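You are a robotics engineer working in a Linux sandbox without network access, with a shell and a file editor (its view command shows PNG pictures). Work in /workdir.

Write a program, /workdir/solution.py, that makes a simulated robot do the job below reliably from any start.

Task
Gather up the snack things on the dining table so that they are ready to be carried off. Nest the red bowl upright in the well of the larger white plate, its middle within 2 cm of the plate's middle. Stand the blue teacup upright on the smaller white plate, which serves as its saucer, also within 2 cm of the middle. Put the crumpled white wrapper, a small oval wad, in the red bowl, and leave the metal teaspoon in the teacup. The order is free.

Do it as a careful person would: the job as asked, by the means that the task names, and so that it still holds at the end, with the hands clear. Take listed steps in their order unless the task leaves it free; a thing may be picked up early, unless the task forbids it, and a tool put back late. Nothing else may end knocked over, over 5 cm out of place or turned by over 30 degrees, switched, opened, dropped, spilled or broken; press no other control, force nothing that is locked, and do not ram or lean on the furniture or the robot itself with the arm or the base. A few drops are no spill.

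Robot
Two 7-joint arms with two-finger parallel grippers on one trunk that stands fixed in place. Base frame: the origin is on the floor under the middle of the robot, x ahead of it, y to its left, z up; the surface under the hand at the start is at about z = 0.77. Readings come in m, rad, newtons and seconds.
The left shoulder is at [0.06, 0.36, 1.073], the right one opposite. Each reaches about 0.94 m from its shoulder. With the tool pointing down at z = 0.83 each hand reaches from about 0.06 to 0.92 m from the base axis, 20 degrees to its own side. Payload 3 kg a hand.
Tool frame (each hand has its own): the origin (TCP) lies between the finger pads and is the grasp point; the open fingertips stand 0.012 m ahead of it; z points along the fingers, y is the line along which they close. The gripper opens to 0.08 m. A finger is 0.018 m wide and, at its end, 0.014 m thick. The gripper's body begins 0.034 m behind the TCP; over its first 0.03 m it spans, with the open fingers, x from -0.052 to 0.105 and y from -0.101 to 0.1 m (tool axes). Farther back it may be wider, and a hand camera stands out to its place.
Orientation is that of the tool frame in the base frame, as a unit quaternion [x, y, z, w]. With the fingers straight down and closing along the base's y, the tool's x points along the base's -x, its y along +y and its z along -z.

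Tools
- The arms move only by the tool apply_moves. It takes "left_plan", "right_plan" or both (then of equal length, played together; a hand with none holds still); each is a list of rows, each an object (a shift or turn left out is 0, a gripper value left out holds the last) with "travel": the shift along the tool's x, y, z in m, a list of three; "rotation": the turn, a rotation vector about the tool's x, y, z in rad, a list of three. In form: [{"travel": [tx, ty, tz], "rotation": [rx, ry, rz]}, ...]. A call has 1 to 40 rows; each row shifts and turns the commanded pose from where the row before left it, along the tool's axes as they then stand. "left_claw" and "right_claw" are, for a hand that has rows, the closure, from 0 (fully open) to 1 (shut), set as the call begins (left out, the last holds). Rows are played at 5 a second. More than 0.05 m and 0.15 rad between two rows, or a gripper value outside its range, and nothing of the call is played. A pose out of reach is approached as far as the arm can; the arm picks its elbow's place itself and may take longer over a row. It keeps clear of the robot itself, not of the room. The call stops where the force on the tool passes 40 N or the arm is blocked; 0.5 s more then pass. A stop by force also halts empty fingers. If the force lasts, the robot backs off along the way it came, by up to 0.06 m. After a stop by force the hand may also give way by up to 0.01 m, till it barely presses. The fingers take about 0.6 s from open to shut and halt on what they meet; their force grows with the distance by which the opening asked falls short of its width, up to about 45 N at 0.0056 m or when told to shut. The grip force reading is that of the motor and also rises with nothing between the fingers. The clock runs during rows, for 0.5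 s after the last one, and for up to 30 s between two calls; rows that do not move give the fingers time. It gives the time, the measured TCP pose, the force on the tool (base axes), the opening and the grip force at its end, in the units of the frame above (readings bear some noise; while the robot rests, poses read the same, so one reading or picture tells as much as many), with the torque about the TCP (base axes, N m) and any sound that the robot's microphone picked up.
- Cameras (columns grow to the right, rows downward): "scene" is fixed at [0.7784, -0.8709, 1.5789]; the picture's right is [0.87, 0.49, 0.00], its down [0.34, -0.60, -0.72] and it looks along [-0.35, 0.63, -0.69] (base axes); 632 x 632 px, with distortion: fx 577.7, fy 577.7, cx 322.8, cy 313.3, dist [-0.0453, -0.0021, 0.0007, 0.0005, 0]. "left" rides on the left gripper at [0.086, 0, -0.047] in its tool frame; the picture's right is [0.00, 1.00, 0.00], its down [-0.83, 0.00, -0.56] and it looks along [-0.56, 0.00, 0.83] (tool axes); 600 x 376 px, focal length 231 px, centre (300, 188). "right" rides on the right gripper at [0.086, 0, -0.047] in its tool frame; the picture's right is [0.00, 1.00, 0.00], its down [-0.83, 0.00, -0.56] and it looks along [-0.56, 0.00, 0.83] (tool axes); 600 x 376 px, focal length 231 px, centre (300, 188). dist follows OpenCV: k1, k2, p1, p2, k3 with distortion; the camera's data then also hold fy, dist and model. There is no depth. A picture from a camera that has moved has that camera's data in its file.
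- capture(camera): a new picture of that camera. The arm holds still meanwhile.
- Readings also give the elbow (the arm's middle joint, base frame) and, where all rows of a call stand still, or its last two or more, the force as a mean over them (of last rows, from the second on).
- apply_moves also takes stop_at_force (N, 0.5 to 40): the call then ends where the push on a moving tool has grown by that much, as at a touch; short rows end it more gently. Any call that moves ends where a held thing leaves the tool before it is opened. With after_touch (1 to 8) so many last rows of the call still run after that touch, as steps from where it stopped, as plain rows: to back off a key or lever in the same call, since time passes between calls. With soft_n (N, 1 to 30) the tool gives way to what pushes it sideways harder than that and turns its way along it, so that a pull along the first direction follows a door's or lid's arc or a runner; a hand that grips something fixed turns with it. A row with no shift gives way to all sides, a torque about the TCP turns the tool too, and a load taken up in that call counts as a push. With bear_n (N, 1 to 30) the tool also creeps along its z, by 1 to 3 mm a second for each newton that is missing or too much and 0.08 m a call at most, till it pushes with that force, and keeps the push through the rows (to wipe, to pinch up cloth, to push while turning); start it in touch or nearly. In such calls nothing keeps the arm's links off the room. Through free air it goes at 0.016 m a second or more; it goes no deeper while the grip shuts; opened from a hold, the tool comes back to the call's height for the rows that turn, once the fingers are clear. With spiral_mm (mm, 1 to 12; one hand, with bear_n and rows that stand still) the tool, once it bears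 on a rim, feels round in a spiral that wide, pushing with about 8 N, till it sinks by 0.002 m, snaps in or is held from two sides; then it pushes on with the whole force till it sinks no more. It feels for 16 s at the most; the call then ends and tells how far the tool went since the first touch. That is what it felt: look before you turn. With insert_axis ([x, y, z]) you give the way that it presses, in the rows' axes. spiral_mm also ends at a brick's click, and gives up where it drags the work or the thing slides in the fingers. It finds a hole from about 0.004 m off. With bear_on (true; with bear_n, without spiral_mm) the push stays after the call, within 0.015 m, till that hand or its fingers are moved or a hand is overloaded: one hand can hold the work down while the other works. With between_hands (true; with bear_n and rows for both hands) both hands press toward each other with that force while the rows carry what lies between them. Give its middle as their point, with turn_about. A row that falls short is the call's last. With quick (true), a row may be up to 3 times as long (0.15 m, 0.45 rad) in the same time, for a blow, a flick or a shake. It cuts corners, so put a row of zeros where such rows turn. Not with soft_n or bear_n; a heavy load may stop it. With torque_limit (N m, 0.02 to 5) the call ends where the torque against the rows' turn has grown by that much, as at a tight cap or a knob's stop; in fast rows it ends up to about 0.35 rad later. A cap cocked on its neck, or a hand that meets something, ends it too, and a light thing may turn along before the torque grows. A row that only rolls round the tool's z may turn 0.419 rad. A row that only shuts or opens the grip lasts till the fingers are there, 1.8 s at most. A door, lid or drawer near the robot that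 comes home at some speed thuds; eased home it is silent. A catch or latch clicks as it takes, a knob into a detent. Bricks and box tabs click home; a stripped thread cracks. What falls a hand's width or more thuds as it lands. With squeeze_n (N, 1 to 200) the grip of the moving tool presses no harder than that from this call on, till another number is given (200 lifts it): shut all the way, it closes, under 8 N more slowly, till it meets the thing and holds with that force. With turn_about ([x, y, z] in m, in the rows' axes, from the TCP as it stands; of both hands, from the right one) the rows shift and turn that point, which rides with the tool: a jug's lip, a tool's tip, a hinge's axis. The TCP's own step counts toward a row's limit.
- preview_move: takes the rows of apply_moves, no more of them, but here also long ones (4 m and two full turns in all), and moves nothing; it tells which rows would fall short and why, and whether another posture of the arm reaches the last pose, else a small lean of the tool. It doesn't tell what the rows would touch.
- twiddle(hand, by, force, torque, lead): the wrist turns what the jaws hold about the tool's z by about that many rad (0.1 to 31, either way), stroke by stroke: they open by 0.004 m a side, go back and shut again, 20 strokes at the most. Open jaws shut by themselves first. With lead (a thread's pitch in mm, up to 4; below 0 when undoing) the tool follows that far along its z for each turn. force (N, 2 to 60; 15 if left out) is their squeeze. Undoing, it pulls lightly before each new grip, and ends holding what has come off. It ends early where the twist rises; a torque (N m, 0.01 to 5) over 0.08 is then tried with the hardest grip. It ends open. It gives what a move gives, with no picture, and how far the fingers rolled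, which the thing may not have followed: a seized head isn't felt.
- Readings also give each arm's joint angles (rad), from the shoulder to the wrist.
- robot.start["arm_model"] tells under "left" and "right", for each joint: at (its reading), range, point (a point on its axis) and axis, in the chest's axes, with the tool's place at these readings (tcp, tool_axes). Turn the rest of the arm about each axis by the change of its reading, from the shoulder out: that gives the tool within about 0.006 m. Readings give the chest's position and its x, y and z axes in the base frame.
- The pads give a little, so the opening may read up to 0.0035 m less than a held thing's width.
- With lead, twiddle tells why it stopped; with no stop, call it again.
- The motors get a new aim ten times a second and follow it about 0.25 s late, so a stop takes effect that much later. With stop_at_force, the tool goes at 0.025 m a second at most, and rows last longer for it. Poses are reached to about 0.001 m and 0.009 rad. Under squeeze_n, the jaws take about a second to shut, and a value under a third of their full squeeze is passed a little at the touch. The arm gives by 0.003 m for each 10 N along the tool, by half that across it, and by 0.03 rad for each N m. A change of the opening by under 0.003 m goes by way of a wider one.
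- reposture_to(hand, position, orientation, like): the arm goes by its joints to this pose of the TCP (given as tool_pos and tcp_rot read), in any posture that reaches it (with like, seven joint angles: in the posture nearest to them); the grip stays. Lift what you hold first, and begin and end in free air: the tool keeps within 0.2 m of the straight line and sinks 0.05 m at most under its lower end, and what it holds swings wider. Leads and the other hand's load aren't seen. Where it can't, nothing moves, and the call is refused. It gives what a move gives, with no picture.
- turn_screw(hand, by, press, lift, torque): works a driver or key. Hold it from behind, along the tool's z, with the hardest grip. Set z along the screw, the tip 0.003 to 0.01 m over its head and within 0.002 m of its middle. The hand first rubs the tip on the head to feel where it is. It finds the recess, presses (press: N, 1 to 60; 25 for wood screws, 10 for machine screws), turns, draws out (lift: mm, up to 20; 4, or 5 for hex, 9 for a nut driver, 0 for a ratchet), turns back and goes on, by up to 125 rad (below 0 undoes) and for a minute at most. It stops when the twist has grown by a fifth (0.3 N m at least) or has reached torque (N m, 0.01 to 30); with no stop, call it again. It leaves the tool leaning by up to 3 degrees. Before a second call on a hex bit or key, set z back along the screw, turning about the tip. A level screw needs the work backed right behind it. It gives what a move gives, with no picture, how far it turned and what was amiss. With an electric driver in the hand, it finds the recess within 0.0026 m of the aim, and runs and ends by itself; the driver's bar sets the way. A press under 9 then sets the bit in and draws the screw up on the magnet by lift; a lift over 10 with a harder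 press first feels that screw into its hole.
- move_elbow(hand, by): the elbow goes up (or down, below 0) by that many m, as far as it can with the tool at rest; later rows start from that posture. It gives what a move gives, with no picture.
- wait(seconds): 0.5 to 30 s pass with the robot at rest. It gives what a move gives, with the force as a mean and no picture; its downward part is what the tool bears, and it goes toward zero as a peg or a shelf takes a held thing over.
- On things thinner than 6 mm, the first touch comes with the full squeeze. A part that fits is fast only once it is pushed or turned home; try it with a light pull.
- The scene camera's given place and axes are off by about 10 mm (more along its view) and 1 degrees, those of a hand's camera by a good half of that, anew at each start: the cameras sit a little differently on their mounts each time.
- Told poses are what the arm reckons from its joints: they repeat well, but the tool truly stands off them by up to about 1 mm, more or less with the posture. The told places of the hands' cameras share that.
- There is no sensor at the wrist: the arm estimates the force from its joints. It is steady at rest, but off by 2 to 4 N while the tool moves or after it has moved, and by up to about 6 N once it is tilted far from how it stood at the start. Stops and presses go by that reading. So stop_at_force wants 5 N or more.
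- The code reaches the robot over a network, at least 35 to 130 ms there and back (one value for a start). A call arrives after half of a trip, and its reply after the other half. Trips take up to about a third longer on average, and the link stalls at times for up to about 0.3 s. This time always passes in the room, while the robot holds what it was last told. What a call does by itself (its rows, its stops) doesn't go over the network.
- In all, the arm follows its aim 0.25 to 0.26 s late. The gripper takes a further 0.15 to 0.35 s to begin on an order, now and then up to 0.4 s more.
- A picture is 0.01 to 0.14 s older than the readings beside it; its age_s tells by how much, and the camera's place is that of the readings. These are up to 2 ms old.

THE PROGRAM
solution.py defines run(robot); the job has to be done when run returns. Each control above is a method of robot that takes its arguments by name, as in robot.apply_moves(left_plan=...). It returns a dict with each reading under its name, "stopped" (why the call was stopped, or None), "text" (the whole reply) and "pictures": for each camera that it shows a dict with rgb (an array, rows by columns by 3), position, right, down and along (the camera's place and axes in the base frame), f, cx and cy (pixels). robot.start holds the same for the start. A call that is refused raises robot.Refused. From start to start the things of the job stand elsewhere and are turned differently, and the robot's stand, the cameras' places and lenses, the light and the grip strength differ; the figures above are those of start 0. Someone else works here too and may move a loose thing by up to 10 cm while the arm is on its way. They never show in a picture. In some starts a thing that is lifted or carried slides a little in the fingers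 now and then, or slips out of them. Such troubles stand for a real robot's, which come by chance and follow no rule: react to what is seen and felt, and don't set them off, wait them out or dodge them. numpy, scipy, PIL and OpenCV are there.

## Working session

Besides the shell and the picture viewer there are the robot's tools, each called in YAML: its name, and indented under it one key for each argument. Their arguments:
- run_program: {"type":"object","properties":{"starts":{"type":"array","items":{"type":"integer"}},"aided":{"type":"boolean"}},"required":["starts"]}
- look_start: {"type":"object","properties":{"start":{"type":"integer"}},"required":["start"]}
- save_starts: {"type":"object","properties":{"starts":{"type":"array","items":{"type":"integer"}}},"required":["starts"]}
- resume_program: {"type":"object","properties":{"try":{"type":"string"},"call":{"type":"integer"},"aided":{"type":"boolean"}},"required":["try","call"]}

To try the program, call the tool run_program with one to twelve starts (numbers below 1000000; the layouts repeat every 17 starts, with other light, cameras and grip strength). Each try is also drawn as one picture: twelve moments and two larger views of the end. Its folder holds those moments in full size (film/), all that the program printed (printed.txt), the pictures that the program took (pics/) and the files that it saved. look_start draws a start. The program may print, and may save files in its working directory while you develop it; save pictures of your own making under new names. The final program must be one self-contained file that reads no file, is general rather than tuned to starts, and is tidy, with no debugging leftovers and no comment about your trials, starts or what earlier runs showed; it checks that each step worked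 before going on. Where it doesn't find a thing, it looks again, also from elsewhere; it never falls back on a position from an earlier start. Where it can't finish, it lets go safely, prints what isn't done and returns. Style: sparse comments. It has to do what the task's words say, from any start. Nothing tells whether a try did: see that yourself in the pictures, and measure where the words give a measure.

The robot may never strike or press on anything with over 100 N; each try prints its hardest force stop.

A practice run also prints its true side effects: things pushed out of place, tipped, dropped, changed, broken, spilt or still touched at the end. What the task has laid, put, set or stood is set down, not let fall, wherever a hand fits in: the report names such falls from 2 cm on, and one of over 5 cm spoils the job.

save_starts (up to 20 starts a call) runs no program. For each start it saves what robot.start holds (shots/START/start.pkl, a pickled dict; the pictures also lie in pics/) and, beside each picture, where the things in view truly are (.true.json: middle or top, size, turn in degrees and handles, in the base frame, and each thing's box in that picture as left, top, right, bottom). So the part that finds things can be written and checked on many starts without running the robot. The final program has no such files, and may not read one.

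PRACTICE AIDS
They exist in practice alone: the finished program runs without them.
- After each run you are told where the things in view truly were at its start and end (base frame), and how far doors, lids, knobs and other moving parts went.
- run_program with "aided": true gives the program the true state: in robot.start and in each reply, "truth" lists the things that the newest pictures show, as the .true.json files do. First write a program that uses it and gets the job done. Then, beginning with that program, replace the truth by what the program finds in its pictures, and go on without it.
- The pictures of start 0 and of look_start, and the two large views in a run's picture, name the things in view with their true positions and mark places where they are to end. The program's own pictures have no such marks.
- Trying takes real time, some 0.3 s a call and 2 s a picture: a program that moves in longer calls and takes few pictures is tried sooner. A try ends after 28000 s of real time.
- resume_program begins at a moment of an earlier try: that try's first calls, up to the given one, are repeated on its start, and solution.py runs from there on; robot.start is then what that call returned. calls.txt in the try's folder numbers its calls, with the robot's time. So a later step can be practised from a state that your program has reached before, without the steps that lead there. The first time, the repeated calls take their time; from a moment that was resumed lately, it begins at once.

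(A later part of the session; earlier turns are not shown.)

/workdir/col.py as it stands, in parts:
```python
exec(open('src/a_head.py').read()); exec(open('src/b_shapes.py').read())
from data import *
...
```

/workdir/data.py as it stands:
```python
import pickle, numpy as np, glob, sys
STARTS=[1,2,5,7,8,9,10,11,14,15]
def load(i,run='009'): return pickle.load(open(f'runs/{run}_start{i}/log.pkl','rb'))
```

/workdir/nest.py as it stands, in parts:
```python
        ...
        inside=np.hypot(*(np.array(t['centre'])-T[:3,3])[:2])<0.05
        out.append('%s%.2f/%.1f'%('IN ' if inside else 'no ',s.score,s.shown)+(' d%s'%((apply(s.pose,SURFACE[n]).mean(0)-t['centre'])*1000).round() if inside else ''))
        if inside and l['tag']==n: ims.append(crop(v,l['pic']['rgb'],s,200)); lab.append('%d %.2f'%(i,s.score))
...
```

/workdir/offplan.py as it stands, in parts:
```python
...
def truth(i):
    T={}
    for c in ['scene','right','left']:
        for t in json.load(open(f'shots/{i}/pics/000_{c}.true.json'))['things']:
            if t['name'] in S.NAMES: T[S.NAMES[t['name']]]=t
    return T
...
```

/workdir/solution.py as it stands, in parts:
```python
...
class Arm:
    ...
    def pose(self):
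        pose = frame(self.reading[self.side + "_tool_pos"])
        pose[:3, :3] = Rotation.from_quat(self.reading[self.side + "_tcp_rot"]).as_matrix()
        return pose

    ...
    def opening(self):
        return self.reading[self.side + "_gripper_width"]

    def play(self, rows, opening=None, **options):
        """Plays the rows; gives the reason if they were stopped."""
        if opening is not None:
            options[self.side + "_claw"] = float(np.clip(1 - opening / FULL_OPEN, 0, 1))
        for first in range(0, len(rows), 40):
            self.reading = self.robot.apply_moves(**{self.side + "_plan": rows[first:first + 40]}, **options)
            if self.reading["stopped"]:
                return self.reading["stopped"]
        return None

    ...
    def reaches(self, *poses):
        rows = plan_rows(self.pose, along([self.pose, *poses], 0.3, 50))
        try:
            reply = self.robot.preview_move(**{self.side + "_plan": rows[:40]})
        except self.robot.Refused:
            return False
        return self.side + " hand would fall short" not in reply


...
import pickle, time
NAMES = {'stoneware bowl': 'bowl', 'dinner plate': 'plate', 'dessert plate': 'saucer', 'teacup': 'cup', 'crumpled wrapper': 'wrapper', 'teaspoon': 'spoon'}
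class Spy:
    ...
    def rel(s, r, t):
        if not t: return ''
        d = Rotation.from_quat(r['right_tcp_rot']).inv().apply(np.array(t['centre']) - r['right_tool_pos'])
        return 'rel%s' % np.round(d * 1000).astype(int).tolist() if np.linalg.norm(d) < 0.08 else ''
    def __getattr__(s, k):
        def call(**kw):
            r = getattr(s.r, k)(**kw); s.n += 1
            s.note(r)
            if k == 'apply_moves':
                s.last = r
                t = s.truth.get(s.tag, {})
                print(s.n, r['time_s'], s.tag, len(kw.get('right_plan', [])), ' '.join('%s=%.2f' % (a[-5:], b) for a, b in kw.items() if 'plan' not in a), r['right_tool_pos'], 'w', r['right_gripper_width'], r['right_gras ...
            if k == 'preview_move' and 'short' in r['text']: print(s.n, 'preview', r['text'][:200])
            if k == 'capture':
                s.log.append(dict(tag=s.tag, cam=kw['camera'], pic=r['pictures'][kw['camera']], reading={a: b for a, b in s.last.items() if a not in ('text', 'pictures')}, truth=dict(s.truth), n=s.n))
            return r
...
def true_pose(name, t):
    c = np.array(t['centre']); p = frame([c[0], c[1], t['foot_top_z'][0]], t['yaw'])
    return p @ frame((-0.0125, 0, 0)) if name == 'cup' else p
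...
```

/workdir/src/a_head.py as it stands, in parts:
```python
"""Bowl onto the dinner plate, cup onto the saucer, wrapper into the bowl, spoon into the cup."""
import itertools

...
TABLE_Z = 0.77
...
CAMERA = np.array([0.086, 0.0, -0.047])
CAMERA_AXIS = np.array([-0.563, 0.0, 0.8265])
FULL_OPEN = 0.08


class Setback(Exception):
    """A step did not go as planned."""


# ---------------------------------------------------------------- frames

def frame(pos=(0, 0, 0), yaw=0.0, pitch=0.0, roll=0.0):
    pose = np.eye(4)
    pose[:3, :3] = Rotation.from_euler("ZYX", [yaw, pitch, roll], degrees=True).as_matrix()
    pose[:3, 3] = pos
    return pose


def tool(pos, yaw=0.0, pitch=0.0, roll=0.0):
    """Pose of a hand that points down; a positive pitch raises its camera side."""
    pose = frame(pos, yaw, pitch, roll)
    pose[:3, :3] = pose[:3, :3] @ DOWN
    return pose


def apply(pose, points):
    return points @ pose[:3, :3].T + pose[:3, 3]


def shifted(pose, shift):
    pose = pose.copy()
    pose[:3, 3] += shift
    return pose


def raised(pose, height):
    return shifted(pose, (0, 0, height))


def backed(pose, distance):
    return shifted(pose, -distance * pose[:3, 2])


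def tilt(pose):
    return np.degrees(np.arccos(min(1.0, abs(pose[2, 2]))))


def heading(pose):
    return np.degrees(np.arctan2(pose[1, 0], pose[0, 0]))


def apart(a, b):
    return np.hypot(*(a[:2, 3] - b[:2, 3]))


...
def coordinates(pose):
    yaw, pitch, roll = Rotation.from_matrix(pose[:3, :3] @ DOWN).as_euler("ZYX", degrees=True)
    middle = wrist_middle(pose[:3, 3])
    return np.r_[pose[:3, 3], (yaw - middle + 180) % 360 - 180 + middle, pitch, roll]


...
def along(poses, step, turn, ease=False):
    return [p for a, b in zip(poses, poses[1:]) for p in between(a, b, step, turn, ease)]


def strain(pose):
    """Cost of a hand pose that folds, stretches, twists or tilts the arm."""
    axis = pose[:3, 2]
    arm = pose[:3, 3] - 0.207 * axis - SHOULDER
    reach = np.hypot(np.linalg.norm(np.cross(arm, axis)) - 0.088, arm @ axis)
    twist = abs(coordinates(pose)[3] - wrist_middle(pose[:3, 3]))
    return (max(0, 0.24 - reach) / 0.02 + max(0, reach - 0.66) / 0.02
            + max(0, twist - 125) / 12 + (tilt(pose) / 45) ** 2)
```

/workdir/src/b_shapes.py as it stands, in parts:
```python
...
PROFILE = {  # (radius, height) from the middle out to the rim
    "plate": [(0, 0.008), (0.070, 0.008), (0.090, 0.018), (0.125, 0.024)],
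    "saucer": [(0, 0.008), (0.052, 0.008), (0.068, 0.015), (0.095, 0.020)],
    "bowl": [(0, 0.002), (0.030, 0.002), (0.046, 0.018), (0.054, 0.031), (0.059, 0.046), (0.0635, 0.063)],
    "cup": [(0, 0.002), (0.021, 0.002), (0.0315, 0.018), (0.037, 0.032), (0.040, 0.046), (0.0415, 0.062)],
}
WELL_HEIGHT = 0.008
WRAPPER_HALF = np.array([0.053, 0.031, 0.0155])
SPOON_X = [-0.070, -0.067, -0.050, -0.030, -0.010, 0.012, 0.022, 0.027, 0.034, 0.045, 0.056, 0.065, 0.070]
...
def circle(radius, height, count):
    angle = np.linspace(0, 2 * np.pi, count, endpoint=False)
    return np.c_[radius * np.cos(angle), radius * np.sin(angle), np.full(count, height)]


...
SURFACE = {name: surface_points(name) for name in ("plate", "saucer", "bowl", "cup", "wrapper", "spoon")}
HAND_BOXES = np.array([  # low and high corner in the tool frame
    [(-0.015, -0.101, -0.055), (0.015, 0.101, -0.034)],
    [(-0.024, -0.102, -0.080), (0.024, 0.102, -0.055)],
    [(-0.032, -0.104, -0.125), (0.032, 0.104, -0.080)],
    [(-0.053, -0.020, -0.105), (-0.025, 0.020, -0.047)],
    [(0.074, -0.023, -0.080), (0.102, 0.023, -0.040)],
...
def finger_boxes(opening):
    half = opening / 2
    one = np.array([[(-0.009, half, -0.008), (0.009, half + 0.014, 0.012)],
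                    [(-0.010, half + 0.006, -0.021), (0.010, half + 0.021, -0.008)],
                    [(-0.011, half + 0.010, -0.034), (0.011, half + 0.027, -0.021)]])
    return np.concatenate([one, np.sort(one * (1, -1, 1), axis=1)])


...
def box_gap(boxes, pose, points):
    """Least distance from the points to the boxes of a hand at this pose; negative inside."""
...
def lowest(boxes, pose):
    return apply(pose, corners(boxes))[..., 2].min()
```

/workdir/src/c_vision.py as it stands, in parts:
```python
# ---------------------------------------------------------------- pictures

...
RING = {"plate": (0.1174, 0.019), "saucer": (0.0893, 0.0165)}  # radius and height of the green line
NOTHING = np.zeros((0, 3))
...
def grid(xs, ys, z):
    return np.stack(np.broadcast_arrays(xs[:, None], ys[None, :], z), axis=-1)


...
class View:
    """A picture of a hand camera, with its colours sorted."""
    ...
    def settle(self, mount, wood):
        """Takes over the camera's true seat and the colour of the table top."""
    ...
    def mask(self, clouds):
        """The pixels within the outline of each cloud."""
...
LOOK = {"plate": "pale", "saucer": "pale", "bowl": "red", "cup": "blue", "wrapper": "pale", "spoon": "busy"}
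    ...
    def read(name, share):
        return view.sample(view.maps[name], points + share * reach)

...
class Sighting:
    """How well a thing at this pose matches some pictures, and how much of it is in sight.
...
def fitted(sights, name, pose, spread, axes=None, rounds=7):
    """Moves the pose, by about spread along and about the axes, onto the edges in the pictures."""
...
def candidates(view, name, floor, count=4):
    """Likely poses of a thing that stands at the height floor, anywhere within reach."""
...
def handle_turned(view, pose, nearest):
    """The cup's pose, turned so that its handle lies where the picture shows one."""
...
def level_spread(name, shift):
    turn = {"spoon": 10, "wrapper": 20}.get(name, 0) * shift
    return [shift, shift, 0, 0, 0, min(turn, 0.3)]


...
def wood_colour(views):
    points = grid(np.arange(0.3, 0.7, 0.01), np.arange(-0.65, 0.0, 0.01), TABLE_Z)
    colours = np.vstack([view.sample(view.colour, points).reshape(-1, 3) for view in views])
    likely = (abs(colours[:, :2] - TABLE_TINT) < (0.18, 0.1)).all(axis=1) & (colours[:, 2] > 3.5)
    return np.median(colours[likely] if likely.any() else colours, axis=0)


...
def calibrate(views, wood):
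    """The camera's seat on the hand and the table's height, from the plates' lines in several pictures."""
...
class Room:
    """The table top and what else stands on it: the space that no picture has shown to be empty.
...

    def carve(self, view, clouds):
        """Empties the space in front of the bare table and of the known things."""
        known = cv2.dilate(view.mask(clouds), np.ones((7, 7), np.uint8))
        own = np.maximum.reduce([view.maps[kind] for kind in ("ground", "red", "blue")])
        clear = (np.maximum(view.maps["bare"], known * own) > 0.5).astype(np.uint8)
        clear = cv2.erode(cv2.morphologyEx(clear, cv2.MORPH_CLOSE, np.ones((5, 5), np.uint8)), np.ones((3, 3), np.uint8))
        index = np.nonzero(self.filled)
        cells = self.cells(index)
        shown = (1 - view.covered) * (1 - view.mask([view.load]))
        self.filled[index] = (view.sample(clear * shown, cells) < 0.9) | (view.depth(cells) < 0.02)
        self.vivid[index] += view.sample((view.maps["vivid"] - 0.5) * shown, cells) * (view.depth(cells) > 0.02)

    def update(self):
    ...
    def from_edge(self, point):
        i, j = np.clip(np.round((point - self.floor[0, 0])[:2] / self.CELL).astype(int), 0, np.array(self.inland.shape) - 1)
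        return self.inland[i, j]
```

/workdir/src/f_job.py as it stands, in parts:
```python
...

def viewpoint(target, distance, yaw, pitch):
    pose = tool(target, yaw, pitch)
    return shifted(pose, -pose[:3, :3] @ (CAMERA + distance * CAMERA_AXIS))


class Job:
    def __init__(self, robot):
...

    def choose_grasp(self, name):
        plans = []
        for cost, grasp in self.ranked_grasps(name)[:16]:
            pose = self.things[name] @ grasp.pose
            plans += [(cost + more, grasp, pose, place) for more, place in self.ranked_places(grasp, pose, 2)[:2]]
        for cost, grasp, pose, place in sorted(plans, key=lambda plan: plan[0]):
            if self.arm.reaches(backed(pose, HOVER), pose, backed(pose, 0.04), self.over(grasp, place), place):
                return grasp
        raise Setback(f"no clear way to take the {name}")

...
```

```bash
cd /workdir/src && cp f_job.py old_f_job.py && python3 - <<'E'
import re
s=open('b_shapes.py').read()
s=s.replace('"plate": [(0, 0.008), (0.070, 0.008),','"plate": [(0, 0.005), (0.066, 0.005),').replace('"saucer": [(0, 0.008), (0.052, 0.008),','"saucer": [(0, 0.005), (0.048, 0.005),').replace('WELL_HEIGHT = 0.008\n','')
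s=s.replace('WRAPPER_HALF = ','MIDDLE = {"bowl": np.zeros(3), "cup": np.array([0.005, 0, 0])}  # the cup\'s lies a little toward its handle\nWRAPPER_HALF = ',1)
open('b_shapes.py','w').write(s)
s=open('a_head.py').read()
s=s.replace('''FULL_OPEN = 0.08
''','''FULL_OPEN = 0.08
HOLDER = {"cup": "saucer", "bowl": "plate", "wrapper": "bowl", "spoon": "cup"}
VESSELS = ("cup", "bowl")
''').replace('''    """A step did not go as planned."""
''','''    """A step did not go as planned."""


class Blocked(Setback):
    """There is no room for a step."""
''')
s=s.replace('''def strain(pose):''','''def viewpoint(target, distance, yaw, pitch):
    pose = tool(target, yaw, pitch)
    return shifted(pose, -pose[:3, :3] @ (CAMERA + distance * CAMERA_AXIS))


def strain(pose):''')
s=s.replace('''(tilt(pose) / 45) ** 2)
''','''(tilt(pose) / 45) ** 2)


def effort(start, goal):
    return strain(goal) + abs(coordinates(goal)[3] - coordinates(start)[3]) / 250
''')
open('a_head.py','w').write(s)
s=open('c_vision.py').read()
s=s.replace('''    def carve(self, view, clouds):
        """Empties the space in front of the bare table and of the known things."""
        known = cv2.dilate(view.mask(clouds), np.ones((7, 7), np.uint8))
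        own = np.maximum.reduce([view.maps[kind] for kind in ("ground", "red", "blue")])
        clear = (np.maximum(view.maps["bare"], known * own) > 0.5).astype(np.uint8)
        clear = cv2.erode(''','''    def carve(self, view, things):
        """Empties the space in front of the bare table and of the known things."""
        clear = view.maps["bare"]
        for name, pose in things.items():
            outline = cv2.dilate(view.mask([apply(pose, SURFACE[name])]), np.ones((7, 7), np.uint8))
            clear = np.maximum(clear, outline * np.maximum(view.maps["ground"], view.maps[LOOK[name] if name in VESSELS else "pale"]))
        clear = (clear > 0.5).astype(np.uint8)
        clear = cv2.erode(''')
open('c_vision.py','w').write(s)
E
cat > d_arm.py <<'E'
# ---------------------------------------------------------------- arm

def plan_rows(start, poses):
    rows = []
    for pose in poses:
        step = np.linalg.inv(start) @ pose
        rows.append({"travel": step[:3, 3].tolist(),
                     "rotation": Rotation.from_matrix(step[:3, :3]).as_rotvec().tolist()})
        start = pose
    return rows


class Arm:
    def __init__(self, robot, side):
        self.robot, self.side = robot, side
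        self.reading = robot.start

    @property
    def pose(self):
        pose = frame(self.reading[self.side + "_tool_pos"])
        pose[:3, :3] = Rotation.from_quat(self.reading[self.side + "_tcp_rot"]).as_matrix()
        return pose

    @property
    def opening(self):
        return self.reading[self.side + "_gripper_width"]

    @property
    def holds(self):
        return self.opening > 0.0012 and self.reading[self.side + "_grasp_force"] > 1.5

    def play(self, rows, opening=None, **options):
        """Plays the rows; gives the reason if they were stopped."""
        if opening is not None:
            options[self.side + "_claw"] = float(np.clip(1 - opening / FULL_OPEN, 0, 1))
        for first in range(0, len(rows), 40):
            try:
                self.reading = self.robot.apply_moves(**{self.side + "_plan": rows[first:first + 40]}, **options)
            except self.robot.Refused as refusal:
                raise Setback(f"a move was refused: {refusal}") from None
            if self.reading["stopped"]:
                return self.reading["stopped"]
        return None

    def move(self, *poses, step=0.045, ease=False, opening=None):
        path = along([self.pose, *poses], step, 8, ease)
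        stopped = self.play(plan_rows(self.pose, path + path[-1:]), opening)
        if stopped:
            raise Setback(f"a move was {stopped.split(';')[0]}")
        if np.linalg.norm(self.pose[:3, 3] - poses[-1][:3, 3]) > 0.008:
            raise Setback("the arm fell short of its goal")

    def feel(self, goal, beyond=0.0):
        """Goes slowly to the goal and creeps on down until it touches; gives the height left."""
        near = raised(goal, 0.004)
        path = along([self.pose, near], 0.004, 2) + along([near, raised(goal, -beyond)], 0.0012, 2)
        self.play(plan_rows(self.pose, path), stop_at_force=6)
        return self.pose[2, 3] - goal[2, 3]

    def grip(self, opening, squeeze=200):
        self.play([{"travel": [0, 0, 0]}] * 3, opening, squeeze_n=squeeze)

    def reaches(self, *poses):
        rows = plan_rows(self.pose, along([self.pose, *poses], 0.3, 50))
        try:
            reply = self.robot.preview_move(**{self.side + "_plan": rows[:40]})
        except self.robot.Refused:
            return False
        return self.side + " hand would fall short" not in reply


E
cat > e_plan.py <<'E'
# ---------------------------------------------------------------- grasps and ways

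class Grasp:
    """Where the hand takes a thing, in the thing's frame. One that is not firm only serves to shift it."""

    def __init__(self, name, pose, opening, cost, firm=True):
        self.name, self.pose, self.opening, self.cost, self.firm = name, pose, opening, cost, firm


def rim_grasps(name):
    depth = 0.013
    (r0, z0), (r1, z1) = PROFILE[name][-2:]
    slope = (r1 - r0) / (z1 - z0)
    for angle, flip, pitch in itertools.product(range(0, 360, 15), (0, 180), (0, 15, -12, 30)):
        wall = frame(yaw=angle) @ frame((r1 - slope * depth, 0, z1 - depth), 90, 0, np.degrees(np.arctan(slope)))
        yield Grasp(name, wall @ tool((0, 0, 0), flip, pitch), 0.034, abs(pitch) / 15)


def wrapper_grasps():
    for x, skew, flip, pitch in itertools.product(
            (0, 0.01, -0.01, 0.02, -0.02, 0.03, -0.03), range(-30, 31, 10), (0, 180), (0, 10, -10, 20, -17, -23, 30, 40)):
        pose = tool((x, 0, 0), flip + skew, pitch)
        pose = raised(pose, 0.0015 - lowest(finger_boxes(FULL_OPEN), pose))
        cost = (x / 0.012) ** 2 + (skew / 12) ** 2 + abs(pitch) / 20
        yield Grasp("wrapper", pose, FULL_OPEN, cost, firm=abs(x) <= 0.01 and abs(skew) <= 10)


def spoon_grasps():
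    for x, (flip, pitch), opening in itertools.product(
            (-0.030, -0.038), [(180, p) for p in (25, 15, 5)] + [(0, p) for p in (-10, 0, 10, 20)], (0.03, 0.022)):
        pose = tool((0, 0, 0), flip, pitch)
        tips = apply(pose, np.array([(-0.009, 0, 0.012), (0.009, 0, 0.012)]))
        weights = np.exp(-tips[:, 2] / 0.003)
        pose = shifted(pose, (x - weights @ tips[:, 0] / weights.sum(), 0, -tips[:, 2].min()))
        yield Grasp("spoon", pose, opening, 0.5 * (flip == 0) + abs(x + 0.03) / 0.03 + (0.03 - opening) / 0.02)


def grasps(name):
    return list(wrapper_grasps() if name == "wrapper" else spoon_grasps() if name == "spoon" else rim_grasps(name))


def resting_poses(name, holder):
    """Poses, each with a cost, in which a thing may be let go on or in its holder."""
    for yaw in range(0, 360, 15):
        foot = frame(holder[:3, 3], yaw)
        if name == "spoon":
            yield 0.0, foot @ frame((0.022, 0, 0.021), 0, 40) @ frame((-0.07, 0, -0.012))
        elif name == "wrapper":
            for pitch, height in itertools.product((0, 12, -12, 24, -24), (0.040, 0.045)):
                yield abs(pitch) / 20 + (height - 0.04) / 0.008, foot @ frame((0, 0, height), 0, pitch) @ frame((0, 0, -WRAPPER_HALF[2]))
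        else:
            yield 0.0, raised(foot @ frame(-MIDDLE[name]), PROFILE[HOLDER[name]][0][1])


def crowding(gap, wanted):
    """Cost of a gap that is smaller than wanted; infinite where things touch."""
    return np.inf if gap <= 0 else 4 * max(0.0, 1 - gap / wanted) ** 2


def cheapest(options, further_costs, count):
    """The best of the (cost, option) pairs; the further costs are worked out only as far as they matter."""
    best = []
    for cost, option in sorted(options, key=lambda pair: pair[0]):
        limit = best[-1][0] if len(best) == count else np.inf
        if cost >= limit:
            break
        for further in further_costs(option):
            cost += further
            if cost >= limit:
                break
        else:
            best = sorted(best + [(cost, option)], key=lambda pair: pair[0])[:count]
    return best


class Obstacles:
    def __init__(self, points, table=0.0):
        self.points, self.table = points, table
        self.tree = cKDTree(points)

    def near(self, pose, radius):
        return self.points[np.linalg.norm(self.points - pose[:3, 3], axis=1) < radius]

    def body_gap(self, pose):
        return min(box_gap(HAND_BOXES, pose, self.near(backed(pose, 0.1), 0.25)), lowest(HAND_BOXES, pose) - self.table + 0.008)

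    def finger_gap(self, pose, opening):
        return box_gap(finger_boxes(opening), pose, self.near(pose, 0.11))

    def gap(self, points, limit=0.04):
        return min(self.tree.query(points, distance_upper_bound=limit)[0].min(), limit)

    def path_gap(self, poses, opening, load):
        gap = 0.04
        for pose in along(poses, 0.015, 8):
            gap = min(gap, self.body_gap(pose), self.finger_gap(pose, opening))
            if load is not None:
                points = apply(pose, load)
                gap = min(gap, self.gap(points), points[:, 2].min() - self.table)
            if gap <= 0:
                break
        return gap

    def route(self, start, goal, opening, load):
        """The lowest way over that keeps clear, or else the clearest."""
        wanted = min(0.02, *(self.path_gap([p, p], opening, load) - 0.003 for p in (start, goal)))
        top = max(start[2, 3], goal[2, 3])
        routes = [[goal]] + [[raised(start, z - start[2, 3]), raised(goal, z - goal[2, 3]), goal]
                             for z in top + np.array([0, 0.012, 0.025, 0.04, 0.06, 0.09, 0.13])]
        gaps = []
        for route in routes:
            gaps.append(self.path_gap([start] + route, opening, load))
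            if gaps[-1] >= max(wanted, 0.002):
                return route
        return routes[int(np.argmax(np.array(gaps) + 1e-4 * np.arange(len(gaps))))]


E
cat > f_scene.py <<'E'
# ---------------------------------------------------------------- what is where

NEEDED = {"plate": 0.45, "saucer": 0.45, "bowl": 0.5, "cup": 0.55, "wrapper": 0.6, "spoon": 0.43}
NEEDED_INSIDE = {"wrapper": 0.25, "spoon": 0.3}


def merit(sighting):
    return sighting.score * min(1.0, sighting.shown / (0.15 + 0.35 * len(sighting.sights)))


class Scene:
    """The things' poses, as far as the pictures have shown them."""

    def __init__(self, views, wood, mount, table):
        self.wood, self.mount, self.table = wood, mount, table
        self.things, self.inside, self.lifted = {}, set(), None
        for view in views:
            view.settle(mount, wood)
        self.room = Room(table, views)
        for name in NEEDED:
            self.find(views, name)
        self.carve(views)

    def group(self, name):
        """A thing and what lies in it."""
        return [name] + [inner for inner in self.inside if HOLDER[inner] == name]

    def note(self, name, pose):
        for inner in self.group(name)[1:]:
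            self.things[inner] = pose @ np.linalg.inv(self.things[name]) @ self.things[inner]
        self.things[name] = pose

    def standing(self, without=()):
        without = [*without, *self.group(self.lifted)]
        return {name: pose for name, pose in self.things.items() if name not in without}

    def cloud(self, names):
        return np.vstack([NOTHING] + [apply(self.things[name], SURFACE[name]) for name in names])

    def load(self, grasp):
        return apply(np.linalg.inv(self.things[grasp.name] @ grasp.pose), self.cloud(self.group(grasp.name)))

    def obstacles(self, without=(), wary=True):
        clutter = [self.room.sure, self.room.maybe] if wary else [self.room.sure]
        things = [self.cloud([name]) - (0, 0, 0.004 * (name in RING)) for name in self.standing(without)]
        return Obstacles(np.vstack(clutter + things), self.table)

    def carve(self, views):
        for view in views:
            self.room.carve(view, self.standing())
        self.room.update()

    def sights(self, views, name):
        points = self.cloud(self.standing([name]))
        return [(view, view.nearest(points)) for view in views]

    def level(self, pose):
        return frame((*pose[:2, 3], self.table), heading(pose))

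    def settled(self, name, pose):
        """The pose in which a thing lies there, on the table or on a plate."""
        pose, shape = self.level(pose), SURFACE[name]
        ground = np.zeros(len(shape))
        for plate in set(RING) & set(self.things) - {name}:
            radius = np.hypot(*(apply(pose, shape) - self.things[plate][:3, 3])[:, :2].T)
            ground = np.maximum(ground, np.interp(radius, *np.transpose(PROFILE[plate]), right=0))
        steps = np.linspace(-0.4, 0.4, 41)
        slopes = grid(steps, np.zeros(1) if name == "spoon" else steps, 0).reshape(-1, 3)
        lifts = (ground - shape[:, 2] + shape[:, 2].min() - slopes @ shape.T).max(axis=1)
        best = np.argmin(lifts + slopes @ shape.mean(axis=0) + 0.002 * np.linalg.norm(slopes, axis=1))
        pitch, roll, _ = np.degrees(np.arctan(slopes[best]))
        return pose @ frame((0, 0, lifts[best]), 0, -pitch, roll)

    def meets_plate(self, name, pose):
        return name not in RING and self.settled(name, pose)[2, 3] > self.table + 0.003

    def match(self, sights, name, pose):
        flat = fitted(sights, name, self.level(pose), level_spread(name, 0.005))
        if not self.meets_plate(name, flat.pose):
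            return flat
        propped = flat
        for shift in (0.006, 0.002):
            propped = fitted(sights, name, self.settled(name, propped.pose), level_spread(name, shift))
        return propped if merit(propped) > merit(flat) - (0.1 if name in VESSELS else 0.0) else flat

    def find_loose(self, views, name):
        sights, last = self.sights(views, name), self.things.get(name)
        taken = [pose for other, pose in self.standing([name]).items() if other in VESSELS and name not in RING]
        rough = [Sighting(sights, name, fitted([sight], name, pose, level_spread(name, 0.005), rounds=4).pose)
                 for sight in sights for pose in candidates(sight[0], name, self.table, 3)]
        rough = [s.pose for s in sorted(rough, key=merit, reverse=True) if all(apart(s.pose, pose) > 0.04 for pose in taken)]
        starts = rough[:3] + ([] if last is None or name in self.inside else [last])
        found = [s for s in (self.match(sights, name, pose) for pose in starts) if merit(s) >= NEEDED[name]]
        if not found:
            return False
        pose = max(found, key=lambda s: merit(s) - (0 if last is None else 0.3 * apart(s.pose, last))).pose
        if name in VESSELS and last is not None:
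            pose = pose @ frame(yaw=heading(last) - heading(pose))
        if name == "cup":
            for view, nearest in sights:
                pose = handle_turned(view, pose, nearest)
        self.inside.discard(name)
        self.note(name, pose)
        return True

    def find_inside(self, views, name):
        holder = HOLDER[name]
        if not self.find_loose(views, holder):
            return False
        sighting = nested(self.sights(views, name), name, self.things[holder])
        if merit(sighting) < NEEDED_INSIDE[name]:
            return False
        self.inside.add(name)
        self.things[name] = sighting.pose
        return True

    def find(self, views, name):
        """Looks for a thing in these pictures and notes where it is."""
        if name in self.inside:
            return self.find_inside(views, name) or self.find_loose(views, name)
        return self.find_loose(views, name) or (name in NEEDED_INSIDE and self.find_inside(views[-1:], name))

    def is_gone(self, view, name):
        """Whether the picture shows a thing's place without the thing."""
        sighting = fitted(self.sights([view], name), name, self.things[name], level_spread(name, 0.002), rounds=4)
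        return sighting.shown > 0.25 and sighting.score < 0.7 * NEEDED[name]

    def refresh(self, view, without):
        for name in self.standing([*without, *self.inside]):
            if self.is_gone(view, name):
                self.find_loose([view], name)

    def free_poses(self, name):
        """Poses on the bare table, each with a cost, that leave room for the hand all round."""
        thing, others = self.level(self.things[name]), self.standing(self.group(name))
        low = Obstacles(self.obstacles(self.group(name)).points * (1, 1, 0))
        tall = Obstacles(np.vstack([self.room.sure, self.cloud(set(others) - set(RING))]) * (1, 1, 0))
        radius = np.hypot(*SURFACE[name][:, :2].T).max()
        for spot in grid(np.arange(0.26, 0.74, 0.02), np.arange(-0.66, 0.04, 0.02), 0).reshape(-1, 3):
            pose = frame(spot + (0, 0, self.table), heading(thing))
            cost = crowding(low.gap(spot, 0.2) - radius, 0.025) + crowding(tall.gap(spot, 0.2) - radius, 0.09)
            if np.isfinite(cost) and self.room.from_edge(spot) > radius:
                yield from ((cost + apart(pose, thing) / 0.15 + abs(yaw) / 90, pose @ frame(yaw=yaw)) for yaw in (0, 45, -45, 90, -90))


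E
cat > g_job.py <<'E'
# ---------------------------------------------------------------- the job

HOVER = 0.085
SURVEY = [  # x and y of the point looked at; the camera's distance; the hand's yaw and pitch
    (0.52, -0.50, 0.42, -60, 30), (0.50, -0.42, 0.44, 0, 5), (0.56, -0.10, 0.40, 0, 25),
    (0.50, -0.15, 0.38, 100, 10), (0.56, -0.28, 0.40, 180, 30), (0.50, -0.45, 0.40, 150, 2),
    (0.42, -0.20, 0.36, 120, 25), (0.62, -0.05, 0.36, 60, 20), (0.50, -0.56, 0.36, 30, 20), (0.38, -0.38, 0.38, -30, 15),
]
HELD_WIDTH = {"cup": (0.0015, 0.010), "bowl": (0.0015, 0.012), "wrapper": (0.030, 0.070), "spoon": (0.0015, 0.012)}


class Job:
    def __init__(self, robot):
        self.robot = robot
        self.arm = Arm(robot, "right")
        self.scene = None
        self.held = None
        self.moves = dict.fromkeys(HOLDER, 0)
        self.done = dict.fromkeys(HOLDER, False)

    # ---- looking

    @property
    def load(self):
        return self.scene.load(self.held) if self.held else None

    def look(self):
        view = View(self.robot.capture(camera="right")["pictures"]["right"], self.arm.pose, self.arm.opening, self.load)
        if self.scene:
            view.settle(self.scene.mount, self.scene.wood)
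        return view

    def tour(self):
        for x, y, distance, yaw, pitch in SURVEY:
            pose = viewpoint(np.array([x, y, TABLE_Z]), distance, yaw, pitch)
            if self.arm.reaches(pose):
                self.travel(pose)
                yield self.look()

    def survey(self):
        views, seat = [], None
        for view in self.tour():
            views.append(view)
            seat = calibrate(views, wood_colour(views)) if len(views) >= 6 else None
            if seat:
                break
        if not seat:
            raise Setback("the plates were not seen well enough to measure by")
        self.scene = Scene(views, wood_colour(views), *seat)

    def close_looks(self, name):
        """Pictures of a thing's last known place from up to three sides."""
        target = self.scene.cloud([name]).mean(axis=0)
        others = self.scene.obstacles([name, HOLDER.get(name), *self.scene.group(name)])
        eyes = []

        def drawbacks(pose):
            eye = apply(pose, CAMERA)
            yield sum(5 * max(0, 1 - np.linalg.norm(eye - other) / 0.16) for other in eyes)
            yield 4 - others.gap(np.linspace(target, eye, 13)[3:], 0.06) / 0.015

        for distance in (0.27, 0.29, 0.34):
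            poses = [viewpoint(target, distance, yaw, pitch) for yaw in range(-90, 200, 30) for pitch in (0, 10, 22, 32)]
            options = [(2 * effort(self.arm.pose, pose) + abs(tilt(pose) - 28) / 20, pose) for pose in poses]
            for _, pose in cheapest(options, drawbacks, 10):
                if self.arm.reaches(pose):
                    self.travel(pose)
                    eyes.append(apply(pose, CAMERA))
                    yield self.look()
                    break

    def locate(self, name):
        """Finds a thing afresh; gives the pictures that show it."""
        scene, views = self.scene, []
        for view in itertools.chain(self.close_looks(name) if name in scene.things else (), self.tour()):
            views = views[-1:] + [view]
            if scene.find(views, name):
                # One picture does not tell whether a flat thing lies on a plate's rim or under it.
                if len(views) > 1 or name in VESSELS or name in scene.inside or not scene.meets_plate(name, scene.things[name]):
                    break
            elif len(views) > 1 and scene.find([view], name):
                views = [view]
                break
        else:
            scene.inside.discard(name)
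            raise Blocked(f"the {name} is nowhere to be seen")
        scene.refresh(view, [name])
        scene.carve(views)
        return views

    def confirm(self, name):
        if self.scene.is_gone(self.look(), name):
            raise Setback(f"the {name} is not where it was")

    def is_placed(self, name):
        scene, holder = self.scene, HOLDER[name]
        if holder not in scene.things:
            self.locate(holder)
        views = self.locate(name)
        if name not in VESSELS:
            return name in scene.inside
        if apart(scene.things[name], scene.things[holder]) < 0.1 and not scene.find(views, holder):
            self.locate(holder)
        off = apart(scene.things[name] @ frame(MIDDLE[name]), scene.things[holder])
        return off < (0.012 if self.moves[name] < 3 else 0.016)

    # ---- choosing

    def ranked_grasps(self, name, firm, wary):
        thing = self.scene.things[name]
        own, others = Obstacles(self.scene.cloud([name])), self.scene.obstacles([name], wary)

        def tightness(grasp):
            way = [backed(thing @ grasp.pose, distance) for distance in (0, 0.025, 0.055, HOVER)]
            yield crowding(own.finger_gap(way[0], grasp.opening) - 0.002, 0.004)
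            yield crowding(own.body_gap(way[0]) - 0.002, 0.006)
            yield crowding(min(others.finger_gap(pose, grasp.opening) for pose in way[:2]) - 0.001, 0.008)
            yield crowding(min(others.body_gap(pose) for pose in way) - 0.003, 0.025)

        options = [(grasp.cost + effort(self.arm.pose, thing @ grasp.pose), grasp) for grasp in grasps(name) if grasp.firm or not firm]
        return cheapest(options, tightness, 12)

    def ranked_places(self, grasp, start, holder, wary, count):
        """Hand poses for letting go in the holder or, with none, on the table; the best first."""
        scene, name = self.scene, grasp.name
        own, others = Obstacles(scene.cloud([holder] if holder else [])), scene.obstacles([holder, *scene.group(name)], wary)
        opening, load = 0.068 if name == "wrapper" else 0.024, scene.load(grasp)

        def tightness(pose):
            yield crowding(own.finger_gap(pose, opening), 0.003)
            yield crowding(own.body_gap(pose) - 0.002, 0.008)
            yield crowding(others.gap(apply(pose, load)) - 0.004, 0.004)
            yield crowding(min(others.body_gap(way) for way in (pose, backed(pose, 0.05))) - 0.003, 0.03)

        rests = resting_poses(name, scene.things[holder]) if holder else sorted(scene.free_poses(name), key=lambda pair: pair[0])[:150]
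        return cheapest([(cost + effort(start, rest @ grasp.pose), rest @ grasp.pose) for cost, rest in rests], tightness, count)

    def over(self, grasp, place, holder):
        """The pose above a place at which the load clears the holder's rim."""
        rim = self.scene.cloud([holder])[:, 2].max() if holder else self.scene.table
        margin = 0.04 if holder in VESSELS else 0.022
        return raised(place, rim + margin - apply(place, self.scene.load(grasp))[:, 2].min())

    def choose_grasp(self, name, holder, wary):
        plans = []
        for cost, grasp in self.ranked_grasps(name, bool(holder), wary):
            pose = self.scene.things[name] @ grasp.pose
            plans += [(cost + more, grasp, pose, place) for more, place in self.ranked_places(grasp, pose, holder, wary, 2)]
        for _, grasp, pose, place in sorted(plans, key=lambda plan: plan[0]):
            if self.arm.reaches(backed(pose, HOVER), pose, backed(pose, 0.04), self.over(grasp, place, holder), place):
                return grasp
        return None

    def choose_place(self, holder):
        for wary in (True, False):
            for _, place in self.ranked_places(self.held, self.arm.pose, holder, wary, 6):
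                if self.arm.reaches(self.over(self.held, place, holder), place):
                    return place
        raise Blocked(f"there is no room to put the {self.held.name} down")

    def lookout(self, holder, over):
        """A pose at or near this one from which the load does not hide the holder."""
        view, others = self.look(), self.scene.obstacles()
        sights = [(view, view.nearest(NOTHING))]

        def cost(pose):
            shown = Sighting(sights, holder, self.arm.pose @ np.linalg.inv(pose) @ self.scene.things[holder]).shown
            return (apart(pose, over) + apart(pose, self.arm.pose) + max(0, (0.6 if holder in VESSELS else 0.3) - shown)
                    + crowding(others.path_gap([pose, pose], self.arm.opening, self.load), 0.02))

        return min([over] + [shifted(over, shift) for shift in circle(0.06, 0.01, 12)], key=cost)

    # ---- handling

    def travel(self, goal, opening=FULL_OPEN):
        if self.held:
            self.arm.move(*self.scene.obstacles().route(self.arm.pose, goal, self.arm.opening, self.load), step=0.035, ease=True)
        elif self.scene:
            self.arm.move(*self.scene.obstacles().route(self.arm.pose, goal, max(self.arm.opening, opening), None), opening=opening)
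        else:
            self.arm.move(goal)

    def pick(self, grasp):
        scene, arm, name = self.scene, self.arm, grasp.name
        pose = scene.things[name] @ grasp.pose
        self.travel(backed(pose, HOVER), grasp.opening)
        self.confirm(name)
        arm.move(backed(pose, 0.035), step=0.025)
        self.confirm(name)
        flat = scene.things[name][2, 3] < scene.table + 0.003
        left = arm.feel(pose, (0.006 if flat else 0.003) * (name == "spoon"))
        if left > (0.004 if flat else 0.007):
            raise Setback(f"the fingers met something above the {name}")
        if name == "wrapper":
            arm.grip(0.03, squeeze=3)
            arm.grip(arm.opening - 0.007, squeeze=14)
        else:
            if name == "spoon":
                arm.move(raised(arm.pose, 0.0008))
            arm.grip(0)
        if not (arm.holds and HELD_WIDTH[name][0] < arm.opening < HELD_WIDTH[name][1]):
            raise Setback(f"the fingers did not close on the {name}")
        self.held, scene.lifted = grasp, name
        self.moves[name] += 1
        arm.move(raised(arm.pose, 0.008), raised(backed(arm.pose, 0.02), 0.008), step=0.008)

    def put_down(self, holder):
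        name, place = self.held.name, self.choose_place(holder)
        over = self.over(self.held, place, holder)
        if holder:
            lookout = self.lookout(holder, over)
            for pose in [over] if lookout is over else [lookout, over]:
                self.travel(pose)
                self.confirm(holder)
        else:
            self.travel(over)
        left = self.arm.feel(place, 0.0 if holder in VESSELS else 0.004)
        if left > (0.025 if name == "wrapper" else 0.015):
            raise Setback(f"the {name} met something on its way down")
        if holder:
            self.confirm(holder)
        self.let_go()
        if holder in VESSELS:
            self.scene.inside.add(name)
        self.arm.move(backed(self.arm.pose, 0.06), step=0.015)

    def let_go(self):
        self.scene.note(self.held.name, self.arm.pose @ np.linalg.inv(self.held.pose))
        opening = self.arm.opening + (0.014 if self.held.name == "wrapper" else 0.02)
        self.held = self.scene.lifted = None
        self.arm.grip(max(opening, 0.067) if opening > 0.04 else opening)

    def deliver(self, holder):
        """Puts the load down; rises and looks for the holder again where that goes wrong."""
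        for _ in range(3):
            try:
                return self.put_down(holder)
            except Setback as setback:
                if not (self.held and self.arm.holds) or isinstance(setback, Blocked):
                    raise
                print(f"{self.held.name}: {setback}")
            self.arm.move(raised(self.arm.pose, 0.05), step=0.015)
            if holder:
                self.locate(holder)
        raise Setback(f"the {self.held.name} could not be put down")

    def bring(self, name):
        """Takes a thing to its holder or, where it lies too tightly for that, out into the open."""
        for wary, holder in itertools.product((True, False), (HOLDER[name], None)):
            grasp = self.choose_grasp(name, holder, wary)
            if grasp:
                self.pick(grasp)
                return self.deliver(holder)
        raise Blocked(f"there is no room to take the {name}")

    def free_hand(self):
        """Sets down whatever the hand still holds and draws it back."""
        arm = self.arm
        if self.held and arm.holds:
            with contextlib.suppress(Setback):
                self.deliver(None)
        if self.held and arm.holds:
            with contextlib.suppress(Setback):
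                arm.feel(raised(arm.pose, self.scene.table - apply(arm.pose, self.load)[:, 2].min()), 0.004)
        with contextlib.suppress(Setback):
            if self.held:
                self.let_go()
            elif arm.reading["right_grasp_force"] > 1.5:
                arm.grip(arm.opening + 0.02)
            if arm.pose[2, 3] < TABLE_Z + 0.13:
                arm.move(backed(arm.pose, 0.05), raised(backed(arm.pose, 0.05), 0.03), step=0.015)

    def see_to(self, name):
        for attempt in range(7):
            try:
                self.done[name] = self.is_placed(name)
                if self.done[name] or attempt == 6:
                    return
                self.bring(name)
            except Setback as setback:
                print(f"{name}: {setback}")
                self.done[name] = False
                self.free_hand()
                if isinstance(setback, Blocked):
                    return

    def clear_left_arm(self):
        left = Arm(self.robot, "left")
        if left.pose[1, 3] < 0.3:
            with contextlib.suppress(Setback):
                left.move(raised(left.pose, 1.2 - left.pose[2, 3]), tool((0.53, 0.335, 1.2), 45))

    def work(self):
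        self.clear_left_arm()
        self.survey()
        for _ in range(4):
            before = dict(self.moves)
            for name in HOLDER:
                self.see_to(name)
            if self.moves == before and all(self.done.values()):
                return

    def withdraw(self):
        self.free_hand()
        with contextlib.suppress(Setback):
            self.travel(tool((0.40, -0.32, 1.10), 30))


def run(robot):
    job = Job(robot)
    try:
        job.work()
    except Setback as setback:
        print(f"Stopped: {setback}")
    finally:
        job.withdraw()
    for name, holder in HOLDER.items():
        print(f"{'Done' if job.done[name] else 'NOT done'}: {name} {'on' if name in VESSELS else 'in'} the {holder}")
E
sed -i 's/^import itertools/import contextlib\nimport itertools/' a_head.py
cat > dev2.py <<'E'


import pickle, time, traceback
NAMES = {'stoneware bowl': 'bowl', 'dinner plate': 'plate', 'dessert plate': 'saucer', 'teacup': 'cup', 'crumpled wrapper': 'wrapper', 'teaspoon': 'spoon'}
LOG = []
def log(*a): LOG.append(' '.join(str(x) for x in a))
class Spy:
    def __init__(s, robot):
        s.r = robot; s.start = robot.start; s.Refused = robot.Refused; s.log = []; s.truth = {}; s.n = 0; s.job = None
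        s.note(robot.start)
    def note(s, r):
        for t in r.get('truth', []):
            if t['name'] in NAMES: s.truth[NAMES[t['name']]] = t
    def __getattr__(s, k):
        def call(**kw):
            r = getattr(s.r, k)(**kw); s.n += 1
            s.note(r); s.log.append((k, kw if k != 'apply_moves' else None, {a: b for a, b in r.items() if a != 'text'}))
            if k == 'apply_moves':
                side = 'right' if 'right_plan' in kw else 'left'
                h = s.job and s.job.held; t = h and s.truth.get(h.name); rel = ''
                if t: rel = 'rel%s tilt %s' % (np.round(Rotation.from_quat(r['right_tcp_rot']).inv().apply(np.array(t['centre']) - r['right_tool_pos']) * 1000).astype(int).tolist(), t['tilt'])
                log(s.n, r['time_s'], side[0], len(kw[side + '_plan']), ' '.join('%s=%.2f' % (a[-5:], b) for a, b in kw.items() if 'plan' not in a), r[side + '_tool_pos'], 'w', r[side + '_gripper_width'], r[side + '_grasp_force'], 'F', r[side + '_force'], rel, (r['stopped'] or '')[:85], {a: b for a, b in r.items() if 'sound' in a or 'heard' in a} or '', r['left_elbow'] if side == 'left' else '')
            if k == 'preview_move' and 'short' in r['text']: log(s.n, 'preview', r['text'][:160].replace('\n', ' '))
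            if k == 'capture': log(s.n, 'capture')
            return r
        return call
def true_pose(name, t):
    c = np.array(t['centre']); p = frame([c[0], c[1], t['foot_top_z'][0]], t['yaw'])
    return p @ frame((-0.0125, 0, 0)) if name == 'cup' else p
SPY = None
def err(name, pose):
    t = SPY.truth.get(name)
    if not t: return ''
    return 'err %.1f yaw %.0f tilt %s' % (apart(pose, true_pose(name, t)) * 1000, (heading(pose) - t['yaw'] + 180) % 360 - 180, t['tilt'])
def wrap_method(cls, name, after):
    old = getattr(cls, name)
    def new(self, *a, **k):
        t = time.process_time(); r = old(self, *a, **k); after(self, r, time.process_time() - t, *a, **k); return r
    setattr(cls, name, new)
MATCH = []
wrap_method(Scene, 'match', lambda s, r, t, *a: MATCH.append('%.2f/%.1f' % (merit(r), r.shown)))
def after_find(s, r, t, views, name):
    log('   FIND', name, len(views), r, MATCH, *((s.things[name][:3, 3].round(3), round(heading(s.things[name])), round(tilt(s.things[name])), err(name, s.things[name])) if r else ()), '%.1fs' % t); MATCH.clear()
wrap_method(Scene, 'find_loose', after_find)
_nested = nested
def nested(sights, name, holder):
    r = _nested(sights, name, holder); log('   NESTED', name, '%.2f/%.1f' % (r.score, r.shown)); return r
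def after_gone(s, r, t, view, name):
    g = fitted(s.sights([view], name), name, s.things[name], level_spread(name, 0.002), rounds=4)
    if g.shown > 0.1: log('   GONE?', name, r, '%.2f/%.2f' % (g.score, g.shown), 'shift %.1f' % (apart(g.pose, s.things[name]) * 1000), err(name, s.things[name]), 'z %.3f' % view.eye[2])
wrap_method(Scene, 'is_gone', after_gone)
wrap_method(Job, 'choose_grasp', lambda s, r, t, name, holder, wary: log('   GRASP', name, holder, wary, r and (coordinates(r.pose).round(3).tolist(), round(r.cost, 1), coordinates(s.scene.things[name] @ r.pose).round(2).tolist()), '%.1fs' % t))
wrap_method(Job, 'choose_place', lambda s, r, t, holder: log('   PLACE', holder, coordinates(r).round(3).tolist(), '%.1fs' % t))
wrap_method(Job, 'survey', lambda s, r, t: log('   SURVEY', round(s.scene.table, 4), (s.scene.mount[:3, 3] * 1000).round(1), len(s.scene.room.sure), len(s.scene.room.maybe), '%.1fs' % t))
wrap_method(Job, 'is_placed', lambda s, r, t, name: log('   PLACED?', name, r, '%.1f' % (apart(s.scene.things[name], s.scene.things[HOLDER[name]]) * 1000)))
_init = Job.__init__
def init(self, robot): _init(self, robot); robot.job = self
Job.__init__ = init
_print, _run = print, run
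def print(*a): log('PRINT', *a); (None if str(a[0]).startswith('Done') else _print(*a))
def run(robot):
    global SPY
    SPY = Spy(robot)
    try: _run(SPY)
    except Exception: log(traceback.format_exc()); raise
    finally:
        open('log.txt', 'w').write('\n'.join(LOG) + '\n'); pickle.dump((robot.start, SPY.log), open('log.pkl', 'wb'))
E
cat > ../build.sh <<'E'
#!/bin/sh
cd /workdir/src && cat a_head.py b_shapes.py c_vision.py d_arm.py e_plan.py f_scene.py g_job.py "$@" > ../solution.py && python3 -m py_compile ../solution.py && wc -l ../solution.py
E
chmod +x ../build.sh; tail -c 50 c_vision.py | od -c | tail -3; ../build.sh dev2.py; grep -n WELL_HEIGHT ../solution.py
```

```text
0000040   l   f   .   i   n   l   a   n   d   [   i   ,       j   ]  \n
0000060  \n  \n
0000062
1354 ../solution.py
```

```bash
cd /workdir && cat > smoke.py <<'E'
import solution as S, numpy as np, pickle, time, sys
from data import *
from scipy.spatial.transform import Rotation
def hand(r):
    p=S.frame(r['right_tool_pos']); p[:3,:3]=Rotation.from_quat(r['right_tcp_rot']).as_matrix(); return p
for i in [int(a) for a in sys.argv[1:]] or STARTS:
    L=load(i); vs=[S.View(l['pic'],hand(l['reading']),0.08) for l in L[:6]]
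    class R:
        start=L[6]['reading']; truth=L[5]['truth']; Refused=KeyError
        def preview_move(**k): return {}
    S.SPY=R; S.LOG.clear(); t=time.time()
    j=S.Job(R); w=S.wood_colour(vs); j.scene=sc=S.Scene(vs,w,*S.calibrate(vs,w)); print(i,'scene %.1fs'%(time.time()-t),len(sc.room.sure),len(sc.room.maybe))
    S.LOG[:]=[l for l in S.LOG if len(sys.argv)>1]
    for n in S.HOLDER:
        for wary,holder in [(True,S.HOLDER[n]),(True,None),(False,S.HOLDER[n]),(False,None)]:
            if j.choose_grasp(n,holder,wary): break
        if n in S.VESSELS: sc.note(n,S.raised(sc.things[S.HOLDER[n]],0.005))
        else: sc.inside.add(n); sc.things[n]=S.raised(sc.things[S.HOLDER[n]],0.02)
    print('\n'.join(l for l in S.LOG if len(sys.argv)>1 or 'wrapper' in l or 'None' in l))
E
python3 smoke.py 1; python3 smoke.py
```

```text
1 scene 11.0s 1950 5358
   FIND plate 6 True ['0.86/4.5', '0.86/4.5', '0.86/4.5'] [ 0.48  -0.069  0.77 ] 0 0 err 1.0 yaw 0 tilt 0 0.7s
   FIND saucer 6 True ['0.72/4.7', '0.72/4.7', '0.72/4.7'] [ 0.56  -0.539  0.77 ] 0 0 err 0.9 yaw 0 tilt 0 0.7s
   FIND bowl 6 True ['0.68/3.5', '0.68/3.5', '0.68/3.5'] [0.71  0.002 0.77 ] 0 0 err 1.6 yaw 0 tilt 0 0.5s
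   FIND cup 6 True ['0.77/4.5', '0.76/4.5', '0.77/4.5'] [ 0.37  -0.449  0.77 ] 90 0 err 1.5 yaw 0 tilt 0 1.0s
   FIND wrapper 6 True ['0.82/6.0', '0.82/6.0', '0.82/6.0'] [ 0.461 -0.264  0.77 ] 13 0 err 3.7 yaw -177 tilt 0 1.5s
   FIND spoon 6 True ['0.57/5.8', '0.57/5.8', '0.57/5.8'] [ 0.38  -0.288  0.77 ] 89 0 err 1.9 yaw -1 tilt 0 5.6s
   GRASP cup saucer True ([0.01, -0.039, 0.049, 15.0, -0.0, 5.356], 0.0, [0.41, -0.44, 0.82, 105.0, 0.0, 5.36]) 0.2s
   GRASP bowl plate True ([-0.052, -0.03, 0.05, 120.0, 0.0, -14.826], 0.0, [0.66, -0.03, 0.82, 120.0, 0.0, -14.83]) 0.2s
   GRASP wrapper bowl True ([0.0, 0.0, 0.014, 0.0, 0.0, 0.0], 0.0, [0.46, -0.26, 0.78, 13.44, 0.0, 0.0]) 1.1s
   GRASP spoon cup True ([-0.028, 0.0, 0.013, 0.0, -10.0, 0.0], 0.5, [0.38, -0.32, 0.78, 89.15, -10.0, 0.0]) 0.2s
1 scene 10.8s 1950 5358
   GRASP wrapper bowl True ([0.0, 0.0, 0.014, 0.0, 0.0, 0.0], 0.0, [0.46, -0.26, 0.78, 13.44, 0.0, 0.0]) 1.1s
2 scene 11.5s 1796 5352
   GRASP wrapper bowl True ([-0.01, 0.0, 0.016, -10.0, -17.0, 0.0], 2.2, [0.6, -0.37, 0.79, 43.97, -17.0, 0.0]) 0.8s
5 scene 11.3s 1777 4911
   GRASP wrapper bowl True ([0.01, 0.0, 0.016, 180.0, -23.0, 0.0], 1.8, [0.62, -0.28, 0.79, -26.0, -23.0, -0.0]) 1.6s
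7 scene 10.5s 2180 4237
   GRASP wrapper bowl True ([0.0, 0.0, 0.015, 180.0, -10.0, 0.0], 0.5, [0.6, -0.3, 0.78, -18.37, -10.0, 0.0]) 1.5s
8 scene 10.7s 2137 6347
   GRASP wrapper bowl True ([0.0, 0.0, 0.015, 0.0, -10.0, 0.0], 0.5, [0.55, -0.28, 0.78, -9.79, -10.0, 0.0]) 1.6s
9 scene 11.1s 1744 5503
   GRASP wrapper bowl True ([0.0, 0.0, 0.014, 0.0, 0.0, 0.0], 0.0, [0.52, -0.34, 0.78, 2.38, 0.0, 0.0]) 1.1s
10 scene 10.8s 1937 5257
   GRASP wrapper bowl True ([0.0, 0.0, 0.014, 0.0, 0.0, 0.0], 0.0, [0.51, -0.29, 0.78, 95.69, 0.0, 0.0]) 1.2s
11 scene 11.0s 1933 5297
   GRASP wrapper bowl True ([0.0, 0.0, 0.014, 0.0, 0.0, 0.0], 0.0, [0.5, -0.3, 0.78, 45.38, 0.0, 0.0]) 1.2s
14 scene 10.9s 2257 6267
   GRASP wrapper bowl True ([0.0, 0.0, 0.014, 0.0, 0.0, 0.0], 0.0, [0.4, -0.32, 0.78, 31.0, 0.0, 0.0]) 1.1s
15 scene 9.6s 1767 4800
   GRASP wrapper bowl True ([0.0, 0.0, 0.014, 0.0, 0.0, 0.0], 0.0, [0.53, -0.38, 0.78, 23.84, 0.0, 0.0]) 1.1s
```

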